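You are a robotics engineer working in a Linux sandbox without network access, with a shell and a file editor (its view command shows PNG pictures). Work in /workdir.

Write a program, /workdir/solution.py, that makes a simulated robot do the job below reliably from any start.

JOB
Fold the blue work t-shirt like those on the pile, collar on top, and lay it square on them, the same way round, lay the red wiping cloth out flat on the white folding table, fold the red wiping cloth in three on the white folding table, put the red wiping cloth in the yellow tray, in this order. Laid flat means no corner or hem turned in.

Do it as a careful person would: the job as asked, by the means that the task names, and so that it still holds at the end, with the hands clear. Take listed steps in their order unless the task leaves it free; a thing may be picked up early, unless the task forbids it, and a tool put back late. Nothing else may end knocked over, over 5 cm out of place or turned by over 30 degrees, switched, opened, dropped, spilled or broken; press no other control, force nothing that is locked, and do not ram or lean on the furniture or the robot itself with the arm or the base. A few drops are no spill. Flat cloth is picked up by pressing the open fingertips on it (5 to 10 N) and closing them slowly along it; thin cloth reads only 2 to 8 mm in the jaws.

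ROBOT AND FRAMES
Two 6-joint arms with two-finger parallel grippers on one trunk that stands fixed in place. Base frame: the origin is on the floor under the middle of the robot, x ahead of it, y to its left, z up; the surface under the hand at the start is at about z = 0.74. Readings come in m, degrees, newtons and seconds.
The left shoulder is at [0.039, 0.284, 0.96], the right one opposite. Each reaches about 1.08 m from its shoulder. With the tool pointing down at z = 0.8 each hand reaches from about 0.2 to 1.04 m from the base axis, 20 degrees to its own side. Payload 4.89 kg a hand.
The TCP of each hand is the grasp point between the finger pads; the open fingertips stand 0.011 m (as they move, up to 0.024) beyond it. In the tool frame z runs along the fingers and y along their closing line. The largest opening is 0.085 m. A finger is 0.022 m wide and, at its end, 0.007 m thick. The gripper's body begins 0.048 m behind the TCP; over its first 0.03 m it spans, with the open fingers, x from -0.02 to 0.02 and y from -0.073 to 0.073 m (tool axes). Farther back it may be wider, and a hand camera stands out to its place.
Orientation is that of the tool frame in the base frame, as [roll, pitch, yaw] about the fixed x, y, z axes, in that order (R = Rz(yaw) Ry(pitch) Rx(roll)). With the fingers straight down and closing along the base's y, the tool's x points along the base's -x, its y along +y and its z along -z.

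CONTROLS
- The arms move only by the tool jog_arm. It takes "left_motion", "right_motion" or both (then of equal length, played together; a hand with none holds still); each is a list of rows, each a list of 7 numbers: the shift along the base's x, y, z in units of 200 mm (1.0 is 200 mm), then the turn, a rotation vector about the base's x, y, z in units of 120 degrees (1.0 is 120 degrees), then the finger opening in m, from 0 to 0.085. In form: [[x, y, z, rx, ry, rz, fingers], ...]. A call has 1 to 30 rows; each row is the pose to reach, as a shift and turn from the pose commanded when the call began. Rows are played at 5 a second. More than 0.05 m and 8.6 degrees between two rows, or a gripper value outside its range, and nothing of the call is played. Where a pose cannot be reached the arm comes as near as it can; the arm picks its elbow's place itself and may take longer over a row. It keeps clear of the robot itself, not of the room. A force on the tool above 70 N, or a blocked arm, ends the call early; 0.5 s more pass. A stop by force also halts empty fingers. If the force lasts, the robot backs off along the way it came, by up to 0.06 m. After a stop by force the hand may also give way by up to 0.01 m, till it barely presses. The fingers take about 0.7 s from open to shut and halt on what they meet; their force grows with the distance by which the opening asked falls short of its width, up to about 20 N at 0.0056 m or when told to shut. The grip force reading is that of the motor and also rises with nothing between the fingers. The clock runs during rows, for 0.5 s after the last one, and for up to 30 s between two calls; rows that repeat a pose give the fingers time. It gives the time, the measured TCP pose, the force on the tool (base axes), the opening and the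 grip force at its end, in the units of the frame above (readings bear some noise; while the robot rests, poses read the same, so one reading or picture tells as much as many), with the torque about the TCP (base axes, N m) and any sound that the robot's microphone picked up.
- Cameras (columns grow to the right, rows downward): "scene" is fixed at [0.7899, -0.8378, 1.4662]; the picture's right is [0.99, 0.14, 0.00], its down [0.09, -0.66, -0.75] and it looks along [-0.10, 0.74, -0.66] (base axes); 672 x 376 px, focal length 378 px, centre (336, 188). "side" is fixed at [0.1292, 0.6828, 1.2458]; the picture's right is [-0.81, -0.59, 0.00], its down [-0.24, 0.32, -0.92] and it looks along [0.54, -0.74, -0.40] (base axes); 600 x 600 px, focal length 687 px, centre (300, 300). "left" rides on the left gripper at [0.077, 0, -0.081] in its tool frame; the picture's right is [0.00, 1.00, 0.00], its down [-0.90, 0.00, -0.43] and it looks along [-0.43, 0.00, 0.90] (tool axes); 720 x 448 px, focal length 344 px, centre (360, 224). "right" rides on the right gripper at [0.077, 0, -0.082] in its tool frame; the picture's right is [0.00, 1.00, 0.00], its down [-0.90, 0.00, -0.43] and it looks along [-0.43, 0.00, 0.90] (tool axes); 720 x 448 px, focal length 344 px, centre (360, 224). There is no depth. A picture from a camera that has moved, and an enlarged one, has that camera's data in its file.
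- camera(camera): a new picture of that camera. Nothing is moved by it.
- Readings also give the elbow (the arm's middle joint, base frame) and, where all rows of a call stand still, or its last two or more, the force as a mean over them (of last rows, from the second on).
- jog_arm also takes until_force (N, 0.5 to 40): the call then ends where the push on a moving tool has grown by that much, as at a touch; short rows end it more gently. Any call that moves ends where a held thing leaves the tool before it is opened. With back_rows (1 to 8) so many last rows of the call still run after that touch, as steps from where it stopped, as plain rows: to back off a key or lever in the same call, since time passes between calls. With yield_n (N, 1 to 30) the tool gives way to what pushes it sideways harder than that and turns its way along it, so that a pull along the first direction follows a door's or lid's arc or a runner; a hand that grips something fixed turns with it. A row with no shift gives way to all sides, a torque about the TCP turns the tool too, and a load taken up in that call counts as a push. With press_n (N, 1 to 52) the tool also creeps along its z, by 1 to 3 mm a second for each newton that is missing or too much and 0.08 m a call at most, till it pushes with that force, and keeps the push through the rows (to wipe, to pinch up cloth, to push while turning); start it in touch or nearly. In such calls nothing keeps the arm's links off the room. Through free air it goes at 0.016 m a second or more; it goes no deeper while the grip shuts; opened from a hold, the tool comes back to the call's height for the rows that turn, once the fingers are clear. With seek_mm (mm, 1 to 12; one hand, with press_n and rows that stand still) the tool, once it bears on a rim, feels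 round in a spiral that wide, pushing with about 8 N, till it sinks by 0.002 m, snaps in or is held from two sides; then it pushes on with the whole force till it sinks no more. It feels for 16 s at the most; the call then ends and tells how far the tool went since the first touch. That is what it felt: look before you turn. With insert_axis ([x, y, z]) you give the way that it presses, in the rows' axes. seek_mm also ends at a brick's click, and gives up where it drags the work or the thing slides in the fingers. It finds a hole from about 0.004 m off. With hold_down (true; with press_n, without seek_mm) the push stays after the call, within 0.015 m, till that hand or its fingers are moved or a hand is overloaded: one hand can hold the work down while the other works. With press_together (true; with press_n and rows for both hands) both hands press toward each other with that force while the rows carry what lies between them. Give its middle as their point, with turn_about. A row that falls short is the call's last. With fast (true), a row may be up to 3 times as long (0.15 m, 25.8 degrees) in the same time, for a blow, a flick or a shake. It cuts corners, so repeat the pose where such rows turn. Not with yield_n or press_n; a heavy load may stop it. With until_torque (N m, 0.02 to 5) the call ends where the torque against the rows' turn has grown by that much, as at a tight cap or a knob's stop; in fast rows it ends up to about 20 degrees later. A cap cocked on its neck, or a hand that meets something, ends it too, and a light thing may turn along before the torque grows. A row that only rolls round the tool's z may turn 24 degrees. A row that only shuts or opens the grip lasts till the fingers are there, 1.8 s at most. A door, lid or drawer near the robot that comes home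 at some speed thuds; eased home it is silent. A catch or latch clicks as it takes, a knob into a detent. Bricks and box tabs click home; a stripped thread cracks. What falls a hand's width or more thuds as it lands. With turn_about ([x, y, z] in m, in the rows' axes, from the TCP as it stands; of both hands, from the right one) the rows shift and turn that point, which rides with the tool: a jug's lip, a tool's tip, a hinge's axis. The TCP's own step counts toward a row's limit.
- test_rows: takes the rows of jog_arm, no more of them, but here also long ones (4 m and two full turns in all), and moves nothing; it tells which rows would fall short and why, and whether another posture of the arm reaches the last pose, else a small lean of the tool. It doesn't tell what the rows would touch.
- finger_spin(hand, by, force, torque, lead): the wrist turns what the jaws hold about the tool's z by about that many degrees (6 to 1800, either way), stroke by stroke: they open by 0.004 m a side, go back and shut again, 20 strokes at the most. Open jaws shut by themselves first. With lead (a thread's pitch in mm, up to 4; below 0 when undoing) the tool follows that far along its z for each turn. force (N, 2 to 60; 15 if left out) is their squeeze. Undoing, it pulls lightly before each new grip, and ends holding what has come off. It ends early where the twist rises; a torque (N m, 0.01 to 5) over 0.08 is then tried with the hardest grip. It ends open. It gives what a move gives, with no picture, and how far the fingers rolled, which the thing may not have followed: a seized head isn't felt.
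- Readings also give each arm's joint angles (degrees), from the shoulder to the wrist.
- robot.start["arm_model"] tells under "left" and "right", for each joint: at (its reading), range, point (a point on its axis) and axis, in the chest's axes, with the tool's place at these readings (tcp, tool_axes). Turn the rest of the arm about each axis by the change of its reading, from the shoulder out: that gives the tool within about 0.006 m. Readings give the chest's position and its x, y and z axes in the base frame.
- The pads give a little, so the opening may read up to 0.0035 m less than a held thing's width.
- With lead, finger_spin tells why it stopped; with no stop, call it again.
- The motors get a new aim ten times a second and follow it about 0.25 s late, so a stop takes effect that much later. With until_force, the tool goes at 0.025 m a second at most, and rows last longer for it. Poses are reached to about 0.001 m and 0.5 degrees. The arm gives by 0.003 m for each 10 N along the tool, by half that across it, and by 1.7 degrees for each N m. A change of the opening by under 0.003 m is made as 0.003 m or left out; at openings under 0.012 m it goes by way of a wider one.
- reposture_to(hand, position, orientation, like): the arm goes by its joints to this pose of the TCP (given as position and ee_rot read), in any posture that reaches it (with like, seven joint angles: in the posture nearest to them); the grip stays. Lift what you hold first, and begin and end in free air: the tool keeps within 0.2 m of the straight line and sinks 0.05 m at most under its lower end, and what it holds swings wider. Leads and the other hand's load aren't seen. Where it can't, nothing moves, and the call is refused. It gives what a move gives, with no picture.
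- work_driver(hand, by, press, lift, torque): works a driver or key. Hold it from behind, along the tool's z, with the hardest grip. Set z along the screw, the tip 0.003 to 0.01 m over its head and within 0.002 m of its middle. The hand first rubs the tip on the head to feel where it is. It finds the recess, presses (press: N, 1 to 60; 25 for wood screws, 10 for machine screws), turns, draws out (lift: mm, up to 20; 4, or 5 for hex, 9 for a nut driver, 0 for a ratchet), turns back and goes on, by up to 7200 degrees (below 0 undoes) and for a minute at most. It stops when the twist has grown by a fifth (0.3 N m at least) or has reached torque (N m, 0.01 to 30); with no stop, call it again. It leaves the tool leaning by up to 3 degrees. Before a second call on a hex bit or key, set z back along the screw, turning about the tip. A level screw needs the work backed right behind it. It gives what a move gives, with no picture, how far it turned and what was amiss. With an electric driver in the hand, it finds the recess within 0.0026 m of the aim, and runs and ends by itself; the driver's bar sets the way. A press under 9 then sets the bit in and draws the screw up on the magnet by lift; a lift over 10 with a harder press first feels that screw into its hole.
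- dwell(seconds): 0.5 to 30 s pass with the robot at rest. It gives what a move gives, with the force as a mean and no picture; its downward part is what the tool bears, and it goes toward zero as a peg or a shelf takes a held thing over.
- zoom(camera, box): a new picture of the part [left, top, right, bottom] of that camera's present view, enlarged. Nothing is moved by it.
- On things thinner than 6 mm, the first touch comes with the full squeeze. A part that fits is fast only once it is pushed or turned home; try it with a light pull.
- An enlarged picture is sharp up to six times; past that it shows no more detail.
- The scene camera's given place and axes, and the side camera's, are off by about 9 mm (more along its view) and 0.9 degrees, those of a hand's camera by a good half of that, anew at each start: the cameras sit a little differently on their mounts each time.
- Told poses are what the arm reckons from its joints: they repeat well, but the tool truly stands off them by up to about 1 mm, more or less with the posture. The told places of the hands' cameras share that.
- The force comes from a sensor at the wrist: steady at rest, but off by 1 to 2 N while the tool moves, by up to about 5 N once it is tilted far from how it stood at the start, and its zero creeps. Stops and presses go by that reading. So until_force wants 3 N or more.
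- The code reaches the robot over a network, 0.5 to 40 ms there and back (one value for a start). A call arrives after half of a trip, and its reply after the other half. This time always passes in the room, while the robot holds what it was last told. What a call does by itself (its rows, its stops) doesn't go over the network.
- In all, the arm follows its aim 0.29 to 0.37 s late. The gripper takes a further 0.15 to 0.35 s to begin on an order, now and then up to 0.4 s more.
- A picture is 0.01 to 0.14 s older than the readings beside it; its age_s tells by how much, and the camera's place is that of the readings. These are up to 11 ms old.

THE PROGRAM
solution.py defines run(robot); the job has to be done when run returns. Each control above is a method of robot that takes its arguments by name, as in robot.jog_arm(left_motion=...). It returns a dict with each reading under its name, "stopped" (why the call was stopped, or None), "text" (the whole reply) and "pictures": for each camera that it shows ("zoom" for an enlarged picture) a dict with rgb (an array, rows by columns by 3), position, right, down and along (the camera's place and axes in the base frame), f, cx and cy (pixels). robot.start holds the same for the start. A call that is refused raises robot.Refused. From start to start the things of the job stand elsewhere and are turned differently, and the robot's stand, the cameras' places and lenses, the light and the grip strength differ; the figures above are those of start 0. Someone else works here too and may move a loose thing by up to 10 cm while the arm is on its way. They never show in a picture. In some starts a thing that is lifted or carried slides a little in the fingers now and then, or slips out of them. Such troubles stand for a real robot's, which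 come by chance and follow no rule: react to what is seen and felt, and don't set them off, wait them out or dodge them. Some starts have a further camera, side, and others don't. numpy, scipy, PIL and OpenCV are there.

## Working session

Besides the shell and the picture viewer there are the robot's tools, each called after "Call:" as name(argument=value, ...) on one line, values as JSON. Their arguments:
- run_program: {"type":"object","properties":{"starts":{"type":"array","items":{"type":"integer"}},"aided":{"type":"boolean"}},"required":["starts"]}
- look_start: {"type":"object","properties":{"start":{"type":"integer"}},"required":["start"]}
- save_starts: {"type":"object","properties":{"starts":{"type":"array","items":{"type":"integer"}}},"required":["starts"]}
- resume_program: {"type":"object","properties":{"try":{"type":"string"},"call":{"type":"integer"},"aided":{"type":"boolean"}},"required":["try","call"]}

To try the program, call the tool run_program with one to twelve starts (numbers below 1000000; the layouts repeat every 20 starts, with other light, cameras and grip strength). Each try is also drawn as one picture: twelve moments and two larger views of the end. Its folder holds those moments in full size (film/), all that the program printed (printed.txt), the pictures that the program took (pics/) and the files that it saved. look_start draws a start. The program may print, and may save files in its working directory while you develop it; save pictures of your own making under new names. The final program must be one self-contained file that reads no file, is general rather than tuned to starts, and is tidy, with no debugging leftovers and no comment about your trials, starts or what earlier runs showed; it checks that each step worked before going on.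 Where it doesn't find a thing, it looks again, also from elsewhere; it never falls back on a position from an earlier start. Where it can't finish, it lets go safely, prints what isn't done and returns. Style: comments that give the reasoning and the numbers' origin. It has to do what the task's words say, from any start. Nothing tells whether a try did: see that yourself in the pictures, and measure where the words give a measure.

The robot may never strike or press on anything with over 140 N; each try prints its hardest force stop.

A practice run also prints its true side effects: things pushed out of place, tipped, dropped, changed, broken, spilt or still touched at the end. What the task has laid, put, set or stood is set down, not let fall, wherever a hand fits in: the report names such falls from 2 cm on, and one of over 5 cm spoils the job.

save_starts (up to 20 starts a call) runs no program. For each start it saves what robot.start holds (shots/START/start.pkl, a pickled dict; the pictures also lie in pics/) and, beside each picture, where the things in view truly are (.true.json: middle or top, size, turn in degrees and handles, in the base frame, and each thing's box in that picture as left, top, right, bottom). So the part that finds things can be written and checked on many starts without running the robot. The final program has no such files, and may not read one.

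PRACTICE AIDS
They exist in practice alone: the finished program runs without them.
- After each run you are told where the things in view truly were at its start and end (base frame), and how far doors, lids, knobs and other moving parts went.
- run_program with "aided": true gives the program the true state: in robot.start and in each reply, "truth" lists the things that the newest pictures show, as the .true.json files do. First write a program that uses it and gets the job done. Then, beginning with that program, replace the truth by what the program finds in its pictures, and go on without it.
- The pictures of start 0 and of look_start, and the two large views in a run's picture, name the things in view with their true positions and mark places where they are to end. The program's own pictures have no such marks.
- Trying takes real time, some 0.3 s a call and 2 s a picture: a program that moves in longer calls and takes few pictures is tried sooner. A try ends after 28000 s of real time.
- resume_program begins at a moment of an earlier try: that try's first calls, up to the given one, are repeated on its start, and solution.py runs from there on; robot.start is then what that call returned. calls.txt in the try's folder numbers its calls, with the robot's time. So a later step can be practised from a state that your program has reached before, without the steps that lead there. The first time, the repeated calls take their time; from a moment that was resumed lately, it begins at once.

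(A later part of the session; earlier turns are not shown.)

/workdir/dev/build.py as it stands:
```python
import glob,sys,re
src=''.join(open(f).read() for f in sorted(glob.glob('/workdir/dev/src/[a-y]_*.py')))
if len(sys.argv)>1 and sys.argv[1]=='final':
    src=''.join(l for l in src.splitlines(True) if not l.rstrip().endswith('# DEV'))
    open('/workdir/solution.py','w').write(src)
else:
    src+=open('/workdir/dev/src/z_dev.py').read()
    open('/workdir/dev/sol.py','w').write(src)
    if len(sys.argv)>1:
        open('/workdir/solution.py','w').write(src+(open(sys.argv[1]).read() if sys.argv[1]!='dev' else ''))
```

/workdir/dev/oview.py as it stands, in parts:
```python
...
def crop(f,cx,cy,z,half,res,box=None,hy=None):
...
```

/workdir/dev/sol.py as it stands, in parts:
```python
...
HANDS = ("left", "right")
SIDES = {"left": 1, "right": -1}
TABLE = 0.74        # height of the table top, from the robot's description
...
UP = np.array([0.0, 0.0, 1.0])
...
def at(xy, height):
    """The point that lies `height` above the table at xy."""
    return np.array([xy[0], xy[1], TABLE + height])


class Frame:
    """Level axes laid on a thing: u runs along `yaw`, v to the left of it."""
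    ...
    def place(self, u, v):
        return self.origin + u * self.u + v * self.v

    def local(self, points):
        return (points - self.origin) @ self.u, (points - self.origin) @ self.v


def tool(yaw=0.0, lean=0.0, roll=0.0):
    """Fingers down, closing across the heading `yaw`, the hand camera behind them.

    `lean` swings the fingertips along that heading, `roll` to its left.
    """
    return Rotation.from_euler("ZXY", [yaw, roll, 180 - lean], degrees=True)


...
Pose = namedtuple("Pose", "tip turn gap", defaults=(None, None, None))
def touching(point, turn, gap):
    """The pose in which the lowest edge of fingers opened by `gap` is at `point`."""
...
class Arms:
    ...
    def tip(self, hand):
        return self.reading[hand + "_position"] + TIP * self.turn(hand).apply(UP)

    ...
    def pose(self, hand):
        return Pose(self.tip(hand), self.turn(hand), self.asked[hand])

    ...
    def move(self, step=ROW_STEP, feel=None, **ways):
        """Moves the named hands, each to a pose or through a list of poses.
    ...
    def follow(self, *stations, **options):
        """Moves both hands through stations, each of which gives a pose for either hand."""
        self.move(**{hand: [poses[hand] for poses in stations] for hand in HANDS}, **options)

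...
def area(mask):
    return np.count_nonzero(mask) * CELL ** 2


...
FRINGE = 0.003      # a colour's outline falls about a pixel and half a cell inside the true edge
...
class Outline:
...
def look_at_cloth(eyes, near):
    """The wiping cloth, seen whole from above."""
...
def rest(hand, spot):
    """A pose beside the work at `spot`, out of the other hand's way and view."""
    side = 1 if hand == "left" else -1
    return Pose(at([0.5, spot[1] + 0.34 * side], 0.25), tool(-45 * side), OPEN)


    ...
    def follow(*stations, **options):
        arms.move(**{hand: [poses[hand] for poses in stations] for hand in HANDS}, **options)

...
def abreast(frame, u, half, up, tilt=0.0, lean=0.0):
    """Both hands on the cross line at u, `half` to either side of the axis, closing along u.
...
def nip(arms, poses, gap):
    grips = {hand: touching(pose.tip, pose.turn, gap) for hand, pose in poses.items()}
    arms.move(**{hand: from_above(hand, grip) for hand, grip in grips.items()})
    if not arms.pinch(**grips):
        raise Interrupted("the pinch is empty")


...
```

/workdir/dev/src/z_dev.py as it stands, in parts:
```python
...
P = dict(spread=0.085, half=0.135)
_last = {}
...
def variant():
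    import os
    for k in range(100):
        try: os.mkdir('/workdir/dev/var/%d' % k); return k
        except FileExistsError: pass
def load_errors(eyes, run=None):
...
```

Call:
resume_program(try="021_start14", call=35, aided=true)

```text
start 14: the program ran to its end; ended at 143 s after 21 calls; force stops 0; side effects: none; picture: runs/046_start14/film.png
truly, at the start (base frame, m): blue work t-shirt middle [0.718, 0.16, 0.742], its own corners (two of the hem, then the upper outer ends) [[0.351, 0.409, 0.742], [0.351, -0.089, 0.742], [0.901, -0.202, 0.741], [0.9, 0.522, 0.741]], the middle of its top edge [1.031, 0.16, 0.742], 100% lying open; red wiping cloth middle [0.583, -0.209, 0.756], its own corners [[0.522, -0.156, 0.741], [0.476, -0.246, 0.741], [0.714, -0.249, 0.741], [0.579, -0.102, 0.741]], 34% lying open; white folding table top [0.705, 0.163, 0.74], turned 90.0 degrees; wiper tray top [0.883, -0.418, 0.744], turned 87.0 degrees; yellow tray middle [0.883, -0.418, 0.755], turned 87.0 degrees; green lead middle [0.571, -0.61, 0.743]; green plug middle [0.461, -0.578, 0.747], turned 90.0 degrees; folded blue t-shirt middle [0.555, 0.613, 0.769], turned -89.0 degrees
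truly, at the end (base frame, m): blue work t-shirt middle [0.825, 0.559, 0.786], its own corners (two of the hem, then the upper outer ends) [[0.789, 0.525, 0.742], [0.86, 0.623, 0.742], [0.852, 0.587, 0.745], [0.769, 0.679, 0.743]], the middle of its top edge [0.884, 0.542, 0.745], 13% lying open; red wiping cloth middle [0.607, -0.021, 0.751], its own corners [[0.481, 0.041, 0.741], [0.553, -0.12, 0.762], [0.662, -0.131, 0.751], [0.646, 0.117, 0.741]], 42% lying open; white folding table top [0.705, 0.163, 0.74], turned 90.0 degrees; wiper tray top [0.883, -0.418, 0.744], turned 87.0 degrees; folded blue t-shirt middle [0.555, 0.613, 0.769], turned -89.0 degrees; folded blue t-shirt middle [0.56, 0.619, 0.75], turned -92.0 degrees
{'roll': 6, 'gap': 0.06}
fold box 0.110 x 0.268 fill 0.98 corners in from near/far edge [-0.     0.001] [0.002 0.002]  0.755 lies_open 0.37
gaps 0.0029 0.0036
laid box 0.177 x 0.266 fill 0.68 corners in from near/far edge [-0.006  0.067] [0.019 0.001]  0.773 lies_open 0.42
```

Call:
resume_program(try="021_start14", call=35, aided=true)

```text
start 14: the program ran to its end; ended at 140 s after 21 calls; force stops 0; side effects: none; picture: runs/047_start14/film.png
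truly, at the start (base frame, m): blue work t-shirt middle [0.718, 0.16, 0.742], its own corners (two of the hem, then the upper outer ends) [[0.351, 0.409, 0.742], [0.351, -0.089, 0.742], [0.901, -0.202, 0.741], [0.9, 0.522, 0.741]], the middle of its top edge [1.031, 0.16, 0.742], 100% lying open; red wiping cloth middle [0.583, -0.209, 0.756], its own corners [[0.522, -0.156, 0.741], [0.476, -0.246, 0.741], [0.714, -0.249, 0.741], [0.579, -0.102, 0.741]], 34% lying open; white folding table top [0.705, 0.163, 0.74], turned 90.0 degrees; wiper tray top [0.883, -0.418, 0.744], turned 87.0 degrees; yellow tray middle [0.883, -0.418, 0.755], turned 87.0 degrees; green lead middle [0.571, -0.61, 0.743]; green plug middle [0.461, -0.578, 0.747], turned 90.0 degrees; folded blue t-shirt middle [0.555, 0.613, 0.769], turned -89.0 degrees
truly, at the end (base frame, m): blue work t-shirt middle [0.825, 0.559, 0.786], its own corners (two of the hem, then the upper outer ends) [[0.789, 0.525, 0.742], [0.86, 0.623, 0.742], [0.852, 0.587, 0.745], [0.769, 0.679, 0.743]], the middle of its top edge [0.884, 0.542, 0.745], 13% lying open; red wiping cloth middle [0.645, -0.001, 0.752], its own corners [[0.605, 0.132, 0.741], [0.599, -0.131, 0.742], [0.662, -0.131, 0.741], [0.665, 0.132, 0.741]], 28% lying open; white folding table top [0.705, 0.163, 0.74], turned 90.0 degrees; wiper tray top [0.883, -0.418, 0.744], turned 87.0 degrees; folded blue t-shirt middle [0.555, 0.613, 0.769], turned -89.0 degrees; folded blue t-shirt middle [0.56, 0.619, 0.75], turned -92.0 degrees
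{'off': -0.005, 'gap': 0.07, 'roll': 0}
fold box 0.112 x 0.268 fill 0.96 corners in from near/far edge [0.001 0.002] [0.003 0.001]  0.755 lies_open 0.37
gaps 0.0088 0.0085
laid box 0.080 x 0.275 fill 0.93 corners in from near/far edge [-0.002  0.004] [0.019 0.016]  0.771 lies_open 0.28
```

Call:
resume_program(try="021_start14", call=35, aided=true)

```text
start 14: the program ran to its end; ended at 139 s after 21 calls; force stops 0; side effects: none; picture: runs/048_start14/film.png
truly, at the start (base frame, m): blue work t-shirt middle [0.718, 0.16, 0.742], its own corners (two of the hem, then the upper outer ends) [[0.351, 0.409, 0.742], [0.351, -0.089, 0.742], [0.901, -0.202, 0.741], [0.9, 0.522, 0.741]], the middle of its top edge [1.031, 0.16, 0.742], 100% lying open; red wiping cloth middle [0.583, -0.209, 0.756], its own corners [[0.522, -0.156, 0.741], [0.476, -0.246, 0.741], [0.714, -0.249, 0.741], [0.579, -0.102, 0.741]], 34% lying open; white folding table top [0.705, 0.163, 0.74], turned 90.0 degrees; wiper tray top [0.883, -0.418, 0.744], turned 87.0 degrees; yellow tray middle [0.883, -0.418, 0.755], turned 87.0 degrees; green lead middle [0.571, -0.61, 0.743]; green plug middle [0.461, -0.578, 0.747], turned 90.0 degrees; folded blue t-shirt middle [0.555, 0.613, 0.769], turned -89.0 degrees
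truly, at the end (base frame, m): blue work t-shirt middle [0.825, 0.559, 0.786], its own corners (two of the hem, then the upper outer ends) [[0.789, 0.525, 0.742], [0.86, 0.623, 0.742], [0.852, 0.587, 0.745], [0.769, 0.679, 0.743]], the middle of its top edge [0.884, 0.542, 0.745], 13% lying open; red wiping cloth middle [0.625, 0.003, 0.747], its own corners [[0.585, 0.132, 0.741], [0.563, -0.102, 0.741], [0.665, -0.125, 0.744], [0.668, 0.135, 0.745]], 33% lying open; white folding table top [0.705, 0.163, 0.74], turned 90.0 degrees; wiper tray top [0.883, -0.418, 0.744], turned 87.0 degrees; folded blue t-shirt middle [0.555, 0.613, 0.769], turned -89.0 degrees; folded blue t-shirt middle [0.56, 0.619, 0.75], turned -92.0 degrees
{'off': 0.01, 'gap': 0.065}
fold box 0.110 x 0.268 fill 0.97 corners in from near/far edge [-0.     0.001] [0.001 0.001]  0.754 lies_open 0.37
gaps 0.0085 0.0081
laid box 0.099 x 0.271 fill 0.87 corners in from near/far edge [-0.006  0.009] [0.007 0.002]  0.765 lies_open 0.33
```

```bash
cd /workdir; cat dev/t_corn.py; cat dev/oview.py; F=""; for r in 043 045 047 048; do F="$F $(ls runs/${r}_start14/pics/*zoom.png)"; done; python3 - <<'E'
import sys,glob; sys.path.insert(0,'/workdir/dev')
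from oview import *
import cv2, numpy as np
rows=[]
for r in ('043','045','047','048'):
    fs=sorted(glob.glob('/workdir/runs/%s_start14/pics/*right.png'%r)); z=cv2.imread(glob.glob('/workdir/runs/%s_start14/pics/*zoom.png'%r)[0])
    a=cv2.imread(fs[-1])[0:330,230:650]; z=cv2.resize(z,(420,330))
    rows.append(np.vstack([z,a]))
cv2.imwrite('/workdir/dev/m.png',np.hstack(rows))
E
```

```text
import sys,glob; sys.path.insert(0,'/workdir/dev')
from oview import *
import sol
class E: pass
def show(f,res=0.0009,half=0.2):
    p=load(f); h=f[:-4].split('_')[-1]; v=sol.View(h,p); e=E(); e.error={k:np.array(x) for k,x in errs(f).items()}
    o=sol.outline_of(e,v,'red',0.003); c=(o.max(0)+o.min(0))/2
    im=crop(f,c[0],c[1],0.743,half,res)
    px=lambda q:(int(round((half-(q[1]-c[1]))/res)),int(round((half-(q[0]-c[0]))/res)))
    for i,k in enumerate(sol.corners_of(o)):
        cv2.line(im,px(k.point),px(k.point+0.03*k.inward),(0,255,0),1)
        q=px(k.point-0.012*k.inward)
        cv2.putText(im,'%.1f'%k.doubt,(max(0,q[0]-10),q[1]+4),0,0.38,(120,0,0),1)
    cs=sol.corners_of(o); sol.note=lambda *a,**k:print(f[-30:],*a)
    pr=sol.best_hem(sol.Cloth(None,None,len(o)/1000,cs,1),c)
    if pr: cv2.line(im,px(pr[0].point),px(pr[1].point),(255,255,0),1)
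    return im
if __name__=='__main__':
    sheet([show(f,float(sys.argv[2]),float(sys.argv[3])) for f in sys.argv[4:]],int(sys.argv[1]))
"""oview.py z half res cols file:cx:cy ...   calibrated ortho crops"""
import sys,re,os; sys.path.insert(0,'/workdir/dev')
from ortho import load
import numpy as np,cv2
from scipy.spatial.transform import Rotation
def errs(f):
    d=os.path.dirname(os.path.dirname(f))
    try: return eval([l for l in open(d+'/log.txt') if l.startswith('errors')][-1][7:])
    except Exception: return {'left':[0]*6,'right':[0]*6}
def crop(f,cx,cy,z,half,res,box=None,hy=None):
    p=load(f); e=np.array(errs(f).get(f[:-4].split('_')[-1],[0]*6))
    A=np.array([p['right'],p['down'],p['along']]); pos=p['position']+e[:3]@A; A=Rotation.from_rotvec(e[3:]).as_matrix()@A
    hy=hy or half
    X,Y=np.meshgrid(np.arange(cx+half,cx-half+1e-9,-res),np.arange(cy+hy,cy-hy+1e-9,-res),indexing='ij')
    D=(np.dstack([X,Y,np.full_like(X,z)])-pos)@A.T
    u=p['cx']-.5+p['f']*D[...,0]/D[...,2]; v=p['cy']-.5+p['f']*D[...,1]/D[...,2]
    im=cv2.remap(p['rgb'],u.astype('f4'),v.astype('f4'),cv2.INTER_CUBIC)[...,::-1]
    im=np.clip(im*(225/np.percentile(im,97)),0,255); im=(255*(im/255.)**0.85).astype(np.uint8).copy()
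    if box:
        L,W,yaw=box; c,s=np.cos(np.radians(yaw)),np.sin(np.radians(yaw))
        pts=[((hy-(a*L/2*s+b*W/2*c))/res,(half-(a*L/2*c-b*W/2*s))/res) for a,b in((1,1),(1,-1),(-1,-1),(-1,1))]
        cv2.polylines(im,[np.round(pts).astype(np.int32)],True,(0,0,255),1)
    cv2.putText(im,f.split('/')[-3]+' '+os.path.basename(f)[:-4],(3,14),0,0.45,(0,0,160),1)
    return im
def sheet(ims,cols):
    h=max(i.shape[0] for i in ims); w=max(i.shape[1] for i in ims)
    ims=[np.pad(i,((0,h-i.shape[0]),(0,w-i.shape[1]),(0,0))) for i in ims]
    while len(ims)%cols: ims.append(ims[0]*0)
    cv2.imwrite('/workdir/dev/m.png',np.vstack([np.hstack(ims[i:i+cols]) for i in range(0,len(ims),cols)]))
```

View /workdir/dev/m.png

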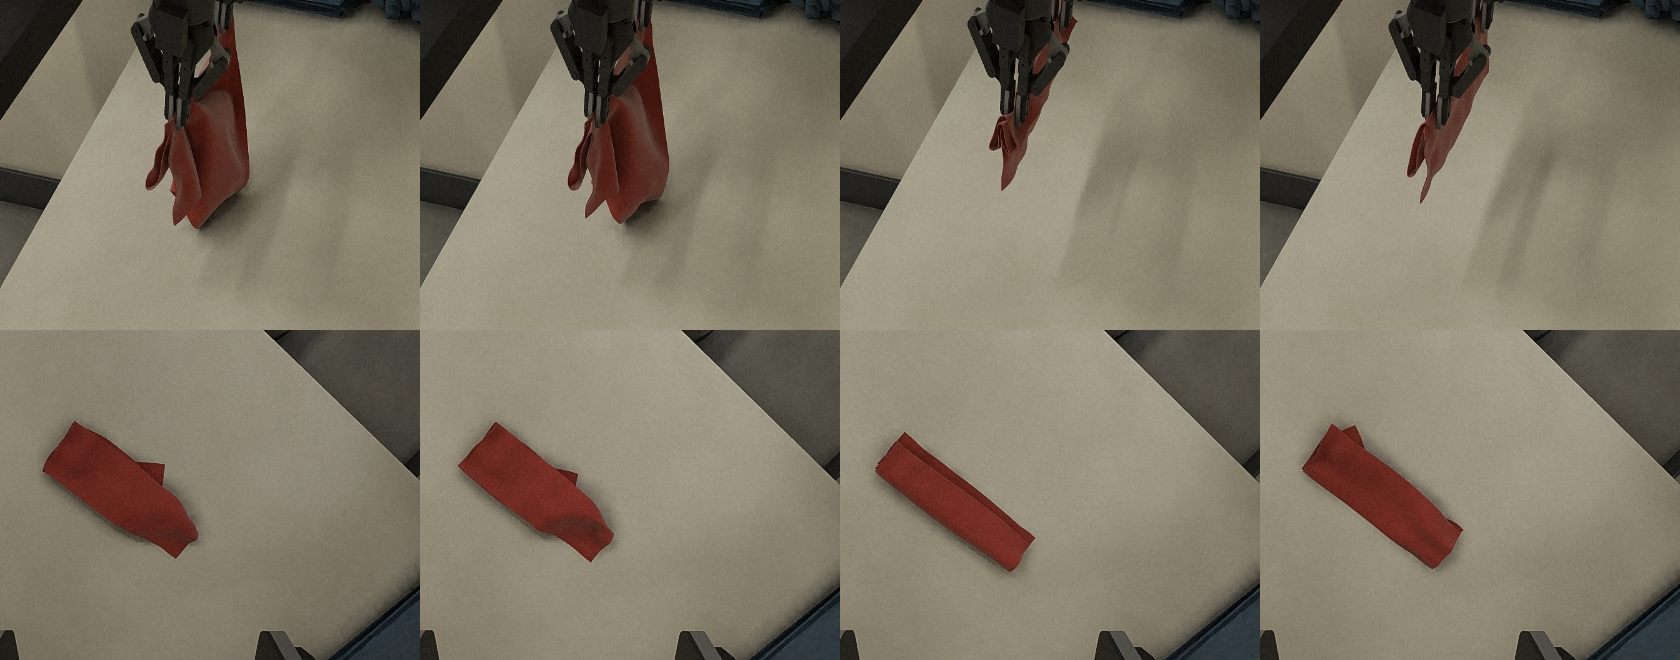

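```bash
cd /workdir; rm -rf dev/var/*; sed -n 34,48p runs/046_start14/calls.txt; cat > dev/e8.py <<'E'
def report(tag, strip):
    s = _last['red wiping cloth']; c = np.array(eval(s.split('own_corners ')[1].split(' corners')[0]))
    u, v = strip.box.frame.local(c[:, :2]); u = np.sort(u)
    print(tag, 'box %.3f x %.3f fill %.2f' % (strip.box.length, strip.box.width, area(strip.mask) / strip.box.length / strip.box.width), 'corners in', (u[:2] + strip.box.length / 2).round(3), (strip.box.length / 2 - u[2:]).round(3), 'ends', (strip.box.width / 2 - abs(v)).round(3), s.split('top_z')[1])
def ends(frame, half, up, gap=None, roll=0):
    out = {}
    for hand, side in SIDES.items():
        turn = tool(frame.yaw, 0, -side * roll)
        out[hand] = Pose(at(frame.place(0, side * half), up), turn) if gap is None else touching(at(frame.place(0, side * half), up), turn, gap)
    return out
def by_ends(arms, strip, goal):
    frame, gap = strip.frame, P['gap']
    half = strip.width / 2 + FRINGE + P['off'] - gap / 2
    nip(arms, ends(frame, half, 0.008), gap)
    print('gaps', arms.gap('left'), arms.gap('right'))
    half -= P['slack']
    arms.follow(ends(frame, half, 0.02), ends(frame, half, 0.08), ends(goal, half, 0.08), step=0.03)
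    arms.robot.zoom(camera='scene', box=[230, 90, 370, 200])
    arms.follow(ends(goal, half, 0.03), ends(goal, half, P['low']), step=0.015)
    if P['press']:
        arms.move(feel=dict(press_n=P['press']), **{hand: [Pose()] * 2 for hand in HANDS})
        up = np.mean([arms.tip(hand)[2] for hand in HANDS]) - TABLE
        arms.follow(*[ends(goal, half + P['out'] * g / gap, up, g) for g in np.linspace(0.015, gap, 6)], feel=dict(press_n=P['press']))
    else:
        arms.follow(*[ends(goal, half + P['out'] * g / gap, P['low'], g) for g in np.linspace(0.015, gap, 6)])
    arms.move(**{hand: [Pose(arms.tip(hand) + 0.02 * UP), Pose(arms.tip(hand) + 0.1 * UP)] for hand in HANDS})
def by_edge(arms, strip, goal):
    frame, half, gap = strip.frame, strip.width / 2 - P['inset'], P['gap']
    depth = strip.length + 2 * FRINGE
    edge = depth / 2 + P['off'] - gap / 2
    nip(arms, abreast(frame, edge, half, 0.008, P['roll']), gap)
    print('gaps', arms.gap('left'), arms.gap('right'))
    half += 0.001
    drop = depth + P['off'] - gap
    arms.follow(abreast(frame, edge - 0.02, half, 0.04), abreast(frame, -0.03, half, depth + 0.04), step=0.025)
    arms.follow(abreast(goal, -depth / 2 + 0.012, half, depth + 0.03), step=0.03)
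    arms.robot.zoom(camera='scene', box=[230, 90, 370, 200])
    arms.follow(*[abreast(goal, u, half, up) for u, up in ((-depth / 2 + 0.015, drop + 0.02), (-depth / 2 + 0.04, drop - 0.005), (edge - 0.01, 0.03), (edge, P['low']))], step=0.02)
    def opening(g, up):
        return {hand: touching(pose.tip, pose.turn, g) for hand, pose in abreast(goal, edge + P['out'] * g / gap, half, up).items()}
    if P['press']:
        arms.move(feel=dict(press_n=P['press']), **{hand: [Pose()] * 2 for hand in HANDS})
        up = np.mean([arms.tip(hand)[2] for hand in HANDS]) - TABLE
        arms.follow(*[opening(g, up) for g in np.linspace(0.015, gap, 6)], feel=dict(press_n=P['press']))
    else:
        arms.follow(*[opening(g, P['low']) for g in np.linspace(0.015, gap, 6)])
    arms.move(**{hand: [Pose(arms.tip(hand) + 0.02 * UP), Pose(arms.tip(hand) + 0.1 * UP)] for hand in HANDS})
@guarded
def run(arms, eyes):
    load_errors(eyes)
    P.update(f=by_ends, off=-0.01, roll=0, gap=0.07, inset=0.04, slack=0.0, low=0.008, press=3, out=0.0, quiet=True)
    V = [dict(), dict(gap=0.085, off=-0.003), dict(f=by_edge), dict(f=by_edge, off=0.006, gap=0.065, roll=2, press=0, low=0.012, out=0.015)][variant()]; P.update(V); print({k: getattr(v, '__name__', v) for k, v in V.items()})
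    spot = np.array([0.6, 0.0])
    strip = look_at_cloth(eyes, spot - [0.08, 0]).box
    P['f'](arms, strip, Frame(strip.frame.origin + [0.1, 0], 0))
    arms.move(left=rest("left", spot))
    report('laid', look_at_cloth(eyes, spot))
E
cat > dev/v_carry.py <<'E'
import sys,glob; sys.path.insert(0,'/workdir/dev')
from oview import *
import cv2, numpy as np
rows=[]
for r in sys.argv[1:]:
    d=glob.glob('/workdir/runs/%s_*'%r)[0]
    fs=sorted(glob.glob(d+'/pics/*right.png')); zs=glob.glob(d+'/pics/*zoom.png')
    z=cv2.resize(cv2.imread(zs[0]),(300,236)) if zs else np.zeros((236,300,3),np.uint8)
    a=crop(fs[-1],0.615,0,0.745,0.1,0.0011,hy=0.165)[:,:300]
    rows.append(np.vstack([z,np.pad(a,((0,0),(0,300-a.shape[1]),(0,0)))]))
cv2.imwrite('/workdir/dev/m.png',np.hstack(rows))
E
python3 dev/build.py dev/e8.py
```

```text
34 89.0 s jog_arm
35 89.1 s camera
36 90.2 s jog_arm
37 90.2 s camera
38 95.0 s jog_arm
39 96.1 s jog_arm
40 103.1 s jog_arm
41 106.1 s jog_arm
42 108.6 s jog_arm
43 110.7 s jog_arm
44 115.0 s jog_arm
45 115.1 s camera
46 119.8 s jog_arm
47 120.9 s jog_arm
48 128.1 s jog_arm
```

Call:
resume_program(try="046_start14", call=45, aided=true)

```text
start 14: the program ran to its end; ended at 137 s after 14 calls; force stops 0; side effects: none; picture: runs/049_start14/film.png
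truly, at the start (base frame, m): blue work t-shirt middle [0.718, 0.16, 0.742], its own corners (two of the hem, then the upper outer ends) [[0.351, 0.409, 0.742], [0.351, -0.089, 0.742], [0.901, -0.202, 0.741], [0.9, 0.522, 0.741]], the middle of its top edge [1.031, 0.16, 0.742], 100% lying open; red wiping cloth middle [0.583, -0.209, 0.756], its own corners [[0.522, -0.156, 0.741], [0.476, -0.246, 0.741], [0.714, -0.249, 0.741], [0.579, -0.102, 0.741]], 34% lying open; white folding table top [0.705, 0.163, 0.74], turned 90.0 degrees; wiper tray top [0.883, -0.418, 0.744], turned 87.0 degrees; yellow tray middle [0.883, -0.418, 0.755], turned 87.0 degrees; green lead middle [0.571, -0.61, 0.743]; green plug middle [0.461, -0.578, 0.747], turned 90.0 degrees; folded blue t-shirt middle [0.555, 0.613, 0.769], turned -89.0 degrees
truly, at the end (base frame, m): blue work t-shirt middle [0.825, 0.559, 0.786], its own corners (two of the hem, then the upper outer ends) [[0.789, 0.525, 0.742], [0.86, 0.623, 0.742], [0.852, 0.587, 0.745], [0.769, 0.679, 0.743]], the middle of its top edge [0.884, 0.542, 0.745], 13% lying open; red wiping cloth middle [0.603, -0.011, 0.748], its own corners [[0.47, 0.034, 0.742], [0.579, -0.101, 0.743], [0.667, -0.106, 0.744], [0.676, 0.103, 0.741]], 41% lying open; white folding table top [0.705, 0.163, 0.74], turned 90.0 degrees; wiper tray top [0.883, -0.418, 0.744], turned 87.0 degrees; folded blue t-shirt middle [0.555, 0.613, 0.769], turned -89.0 degrees; folded blue t-shirt middle [0.56, 0.619, 0.75], turned -92.0 degrees
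{}
gaps 0.0068 0.0096
laid box 0.196 x 0.226 fill 0.70 corners in [-0.007  0.106] [ 0.002 -0.   ] ends [0.077 0.018 0.015 0.002]  0.773 lies_open 0.41
```

Call:
resume_program(try="046_start14", call=45, aided=true)

```text
start 14: the program ran to its end; ended at 138 s after 14 calls; force stops 0; side effects: none; picture: runs/050_start14/film.png
truly, at the start (base frame, m): blue work t-shirt middle [0.718, 0.16, 0.742], its own corners (two of the hem, then the upper outer ends) [[0.351, 0.409, 0.742], [0.351, -0.089, 0.742], [0.901, -0.202, 0.741], [0.9, 0.522, 0.741]], the middle of its top edge [1.031, 0.16, 0.742], 100% lying open; red wiping cloth middle [0.583, -0.209, 0.756], its own corners [[0.522, -0.156, 0.741], [0.476, -0.246, 0.741], [0.714, -0.249, 0.741], [0.579, -0.102, 0.741]], 34% lying open; white folding table top [0.705, 0.163, 0.74], turned 90.0 degrees; wiper tray top [0.883, -0.418, 0.744], turned 87.0 degrees; yellow tray middle [0.883, -0.418, 0.755], turned 87.0 degrees; green lead middle [0.571, -0.61, 0.743]; green plug middle [0.461, -0.578, 0.747], turned 90.0 degrees; folded blue t-shirt middle [0.555, 0.613, 0.769], turned -89.0 degrees
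truly, at the end (base frame, m): blue work t-shirt middle [0.825, 0.559, 0.786], its own corners (two of the hem, then the upper outer ends) [[0.789, 0.525, 0.742], [0.86, 0.623, 0.742], [0.852, 0.587, 0.745], [0.769, 0.679, 0.743]], the middle of its top edge [0.884, 0.542, 0.745], 13% lying open; red wiping cloth middle [0.614, -0.021, 0.747], its own corners [[0.533, 0.089, 0.741], [0.564, -0.131, 0.745], [0.662, -0.136, 0.766], [0.662, 0.109, 0.744]], 36% lying open; white folding table top [0.705, 0.163, 0.74], turned 90.0 degrees; wiper tray top [0.883, -0.418, 0.744], turned 87.0 degrees; folded blue t-shirt middle [0.555, 0.613, 0.769], turned -89.0 degrees; folded blue t-shirt middle [0.56, 0.619, 0.75], turned -92.0 degrees
{'gap': 0.085, 'off': -0.003}
gaps 0.0092 0.0072
laid box 0.129 x 0.246 fill 0.85 corners in [-0.004  0.009] [0.023 0.003] ends [ 0.009  0.015  0.002 -0.   ]  0.776 lies_open 0.36
```

Call:
resume_program(try="046_start14", call=45, aided=true)

```text
start 14: the program ran to its end; ended at 143 s after 15 calls; force stops 0; side effects: none; picture: runs/051_start14/film.png
truly, at the start (base frame, m): blue work t-shirt middle [0.718, 0.16, 0.742], its own corners (two of the hem, then the upper outer ends) [[0.351, 0.409, 0.742], [0.351, -0.089, 0.742], [0.901, -0.202, 0.741], [0.9, 0.522, 0.741]], the middle of its top edge [1.031, 0.16, 0.742], 100% lying open; red wiping cloth middle [0.583, -0.209, 0.756], its own corners [[0.522, -0.156, 0.741], [0.476, -0.246, 0.741], [0.714, -0.249, 0.741], [0.579, -0.102, 0.741]], 34% lying open; white folding table top [0.705, 0.163, 0.74], turned 90.0 degrees; wiper tray top [0.883, -0.418, 0.744], turned 87.0 degrees; yellow tray middle [0.883, -0.418, 0.755], turned 87.0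 degrees; green lead middle [0.571, -0.61, 0.743]; green plug middle [0.461, -0.578, 0.747], turned 90.0 degrees; folded blue t-shirt middle [0.555, 0.613, 0.769], turned -89.0 degrees
truly, at the end (base frame, m): blue work t-shirt middle [0.825, 0.559, 0.786], its own corners (two of the hem, then the upper outer ends) [[0.789, 0.525, 0.742], [0.86, 0.623, 0.742], [0.852, 0.587, 0.745], [0.769, 0.679, 0.743]], the middle of its top edge [0.884, 0.542, 0.745], 13% lying open; red wiping cloth middle [0.611, 0.002, 0.749], its own corners [[0.605, 0.144, 0.741], [0.588, -0.072, 0.741], [0.662, -0.131, 0.741], [0.673, 0.122, 0.747]], 35% lying open; white folding table top [0.705, 0.163, 0.74], turned 90.0 degrees; wiper tray top [0.883, -0.418, 0.744], turned 87.0 degrees; folded blue t-shirt middle [0.555, 0.613, 0.769], turned -89.0 degrees; folded blue t-shirt middle [0.56, 0.619, 0.75], turned -92.0 degrees
{'f': 'by_edge'}
gaps 0.0088 0.0133
laid box 0.123 x 0.274 fill 0.77 corners in [0.047 0.052] [ 0.001 -0.001] ends [-0.004  0.061  0.006  0.014]  0.772 lies_open 0.35
```

Call:
resume_program(try="046_start14", call=45, aided=true)

```text
start 14: the program ran to its end; ended at 142 s after 14 calls; force stops 0; side effects: none; picture: runs/052_start14/film.png
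truly, at the start (base frame, m): blue work t-shirt middle [0.718, 0.16, 0.742], its own corners (two of the hem, then the upper outer ends) [[0.351, 0.409, 0.742], [0.351, -0.089, 0.742], [0.901, -0.202, 0.741], [0.9, 0.522, 0.741]], the middle of its top edge [1.031, 0.16, 0.742], 100% lying open; red wiping cloth middle [0.583, -0.209, 0.756], its own corners [[0.522, -0.156, 0.741], [0.476, -0.246, 0.741], [0.714, -0.249, 0.741], [0.579, -0.102, 0.741]], 34% lying open; white folding table top [0.705, 0.163, 0.74], turned 90.0 degrees; wiper tray top [0.883, -0.418, 0.744], turned 87.0 degrees; yellow tray middle [0.883, -0.418, 0.755], turned 87.0 degrees; green lead middle [0.571, -0.61, 0.743]; green plug middle [0.461, -0.578, 0.747], turned 90.0 degrees; folded blue t-shirt middle [0.555, 0.613, 0.769], turned -89.0 degrees
truly, at the end (base frame, m): blue work t-shirt middle [0.825, 0.559, 0.786], its own corners (two of the hem, then the upper outer ends) [[0.789, 0.525, 0.742], [0.86, 0.623, 0.742], [0.852, 0.587, 0.745], [0.769, 0.679, 0.743]], the middle of its top edge [0.884, 0.542, 0.745], 13% lying open; red wiping cloth middle [0.629, 0.001, 0.743], its own corners [[0.57, 0.133, 0.741], [0.571, -0.129, 0.742], [0.675, -0.129, 0.744], [0.674, 0.133, 0.745]], 40% lying open; white folding table top [0.705, 0.163, 0.74], turned 90.0 degrees; wiper tray top [0.883, -0.418, 0.744], turned 87.0 degrees; folded blue t-shirt middle [0.555, 0.613, 0.769], turned -89.0 degrees; folded blue t-shirt middle [0.56, 0.619, 0.75], turned -92.0 degrees
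{'f': 'by_edge', 'off': 0.006, 'gap': 0.065, 'roll': 2, 'press': 0, 'low': 0.012, 'out': 0.015}
gaps 0.0088 0.0081
laid box 0.110 x 0.268 fill 0.96 corners in [0.003 0.004] [0.003 0.002] ends [0.002 0.004 0.004 0.002]  0.76 lies_open 0.4
```

```bash
cd /workdir; python3 dev/v_carry.py 049 050 051 052
```

```text
(no output)
```

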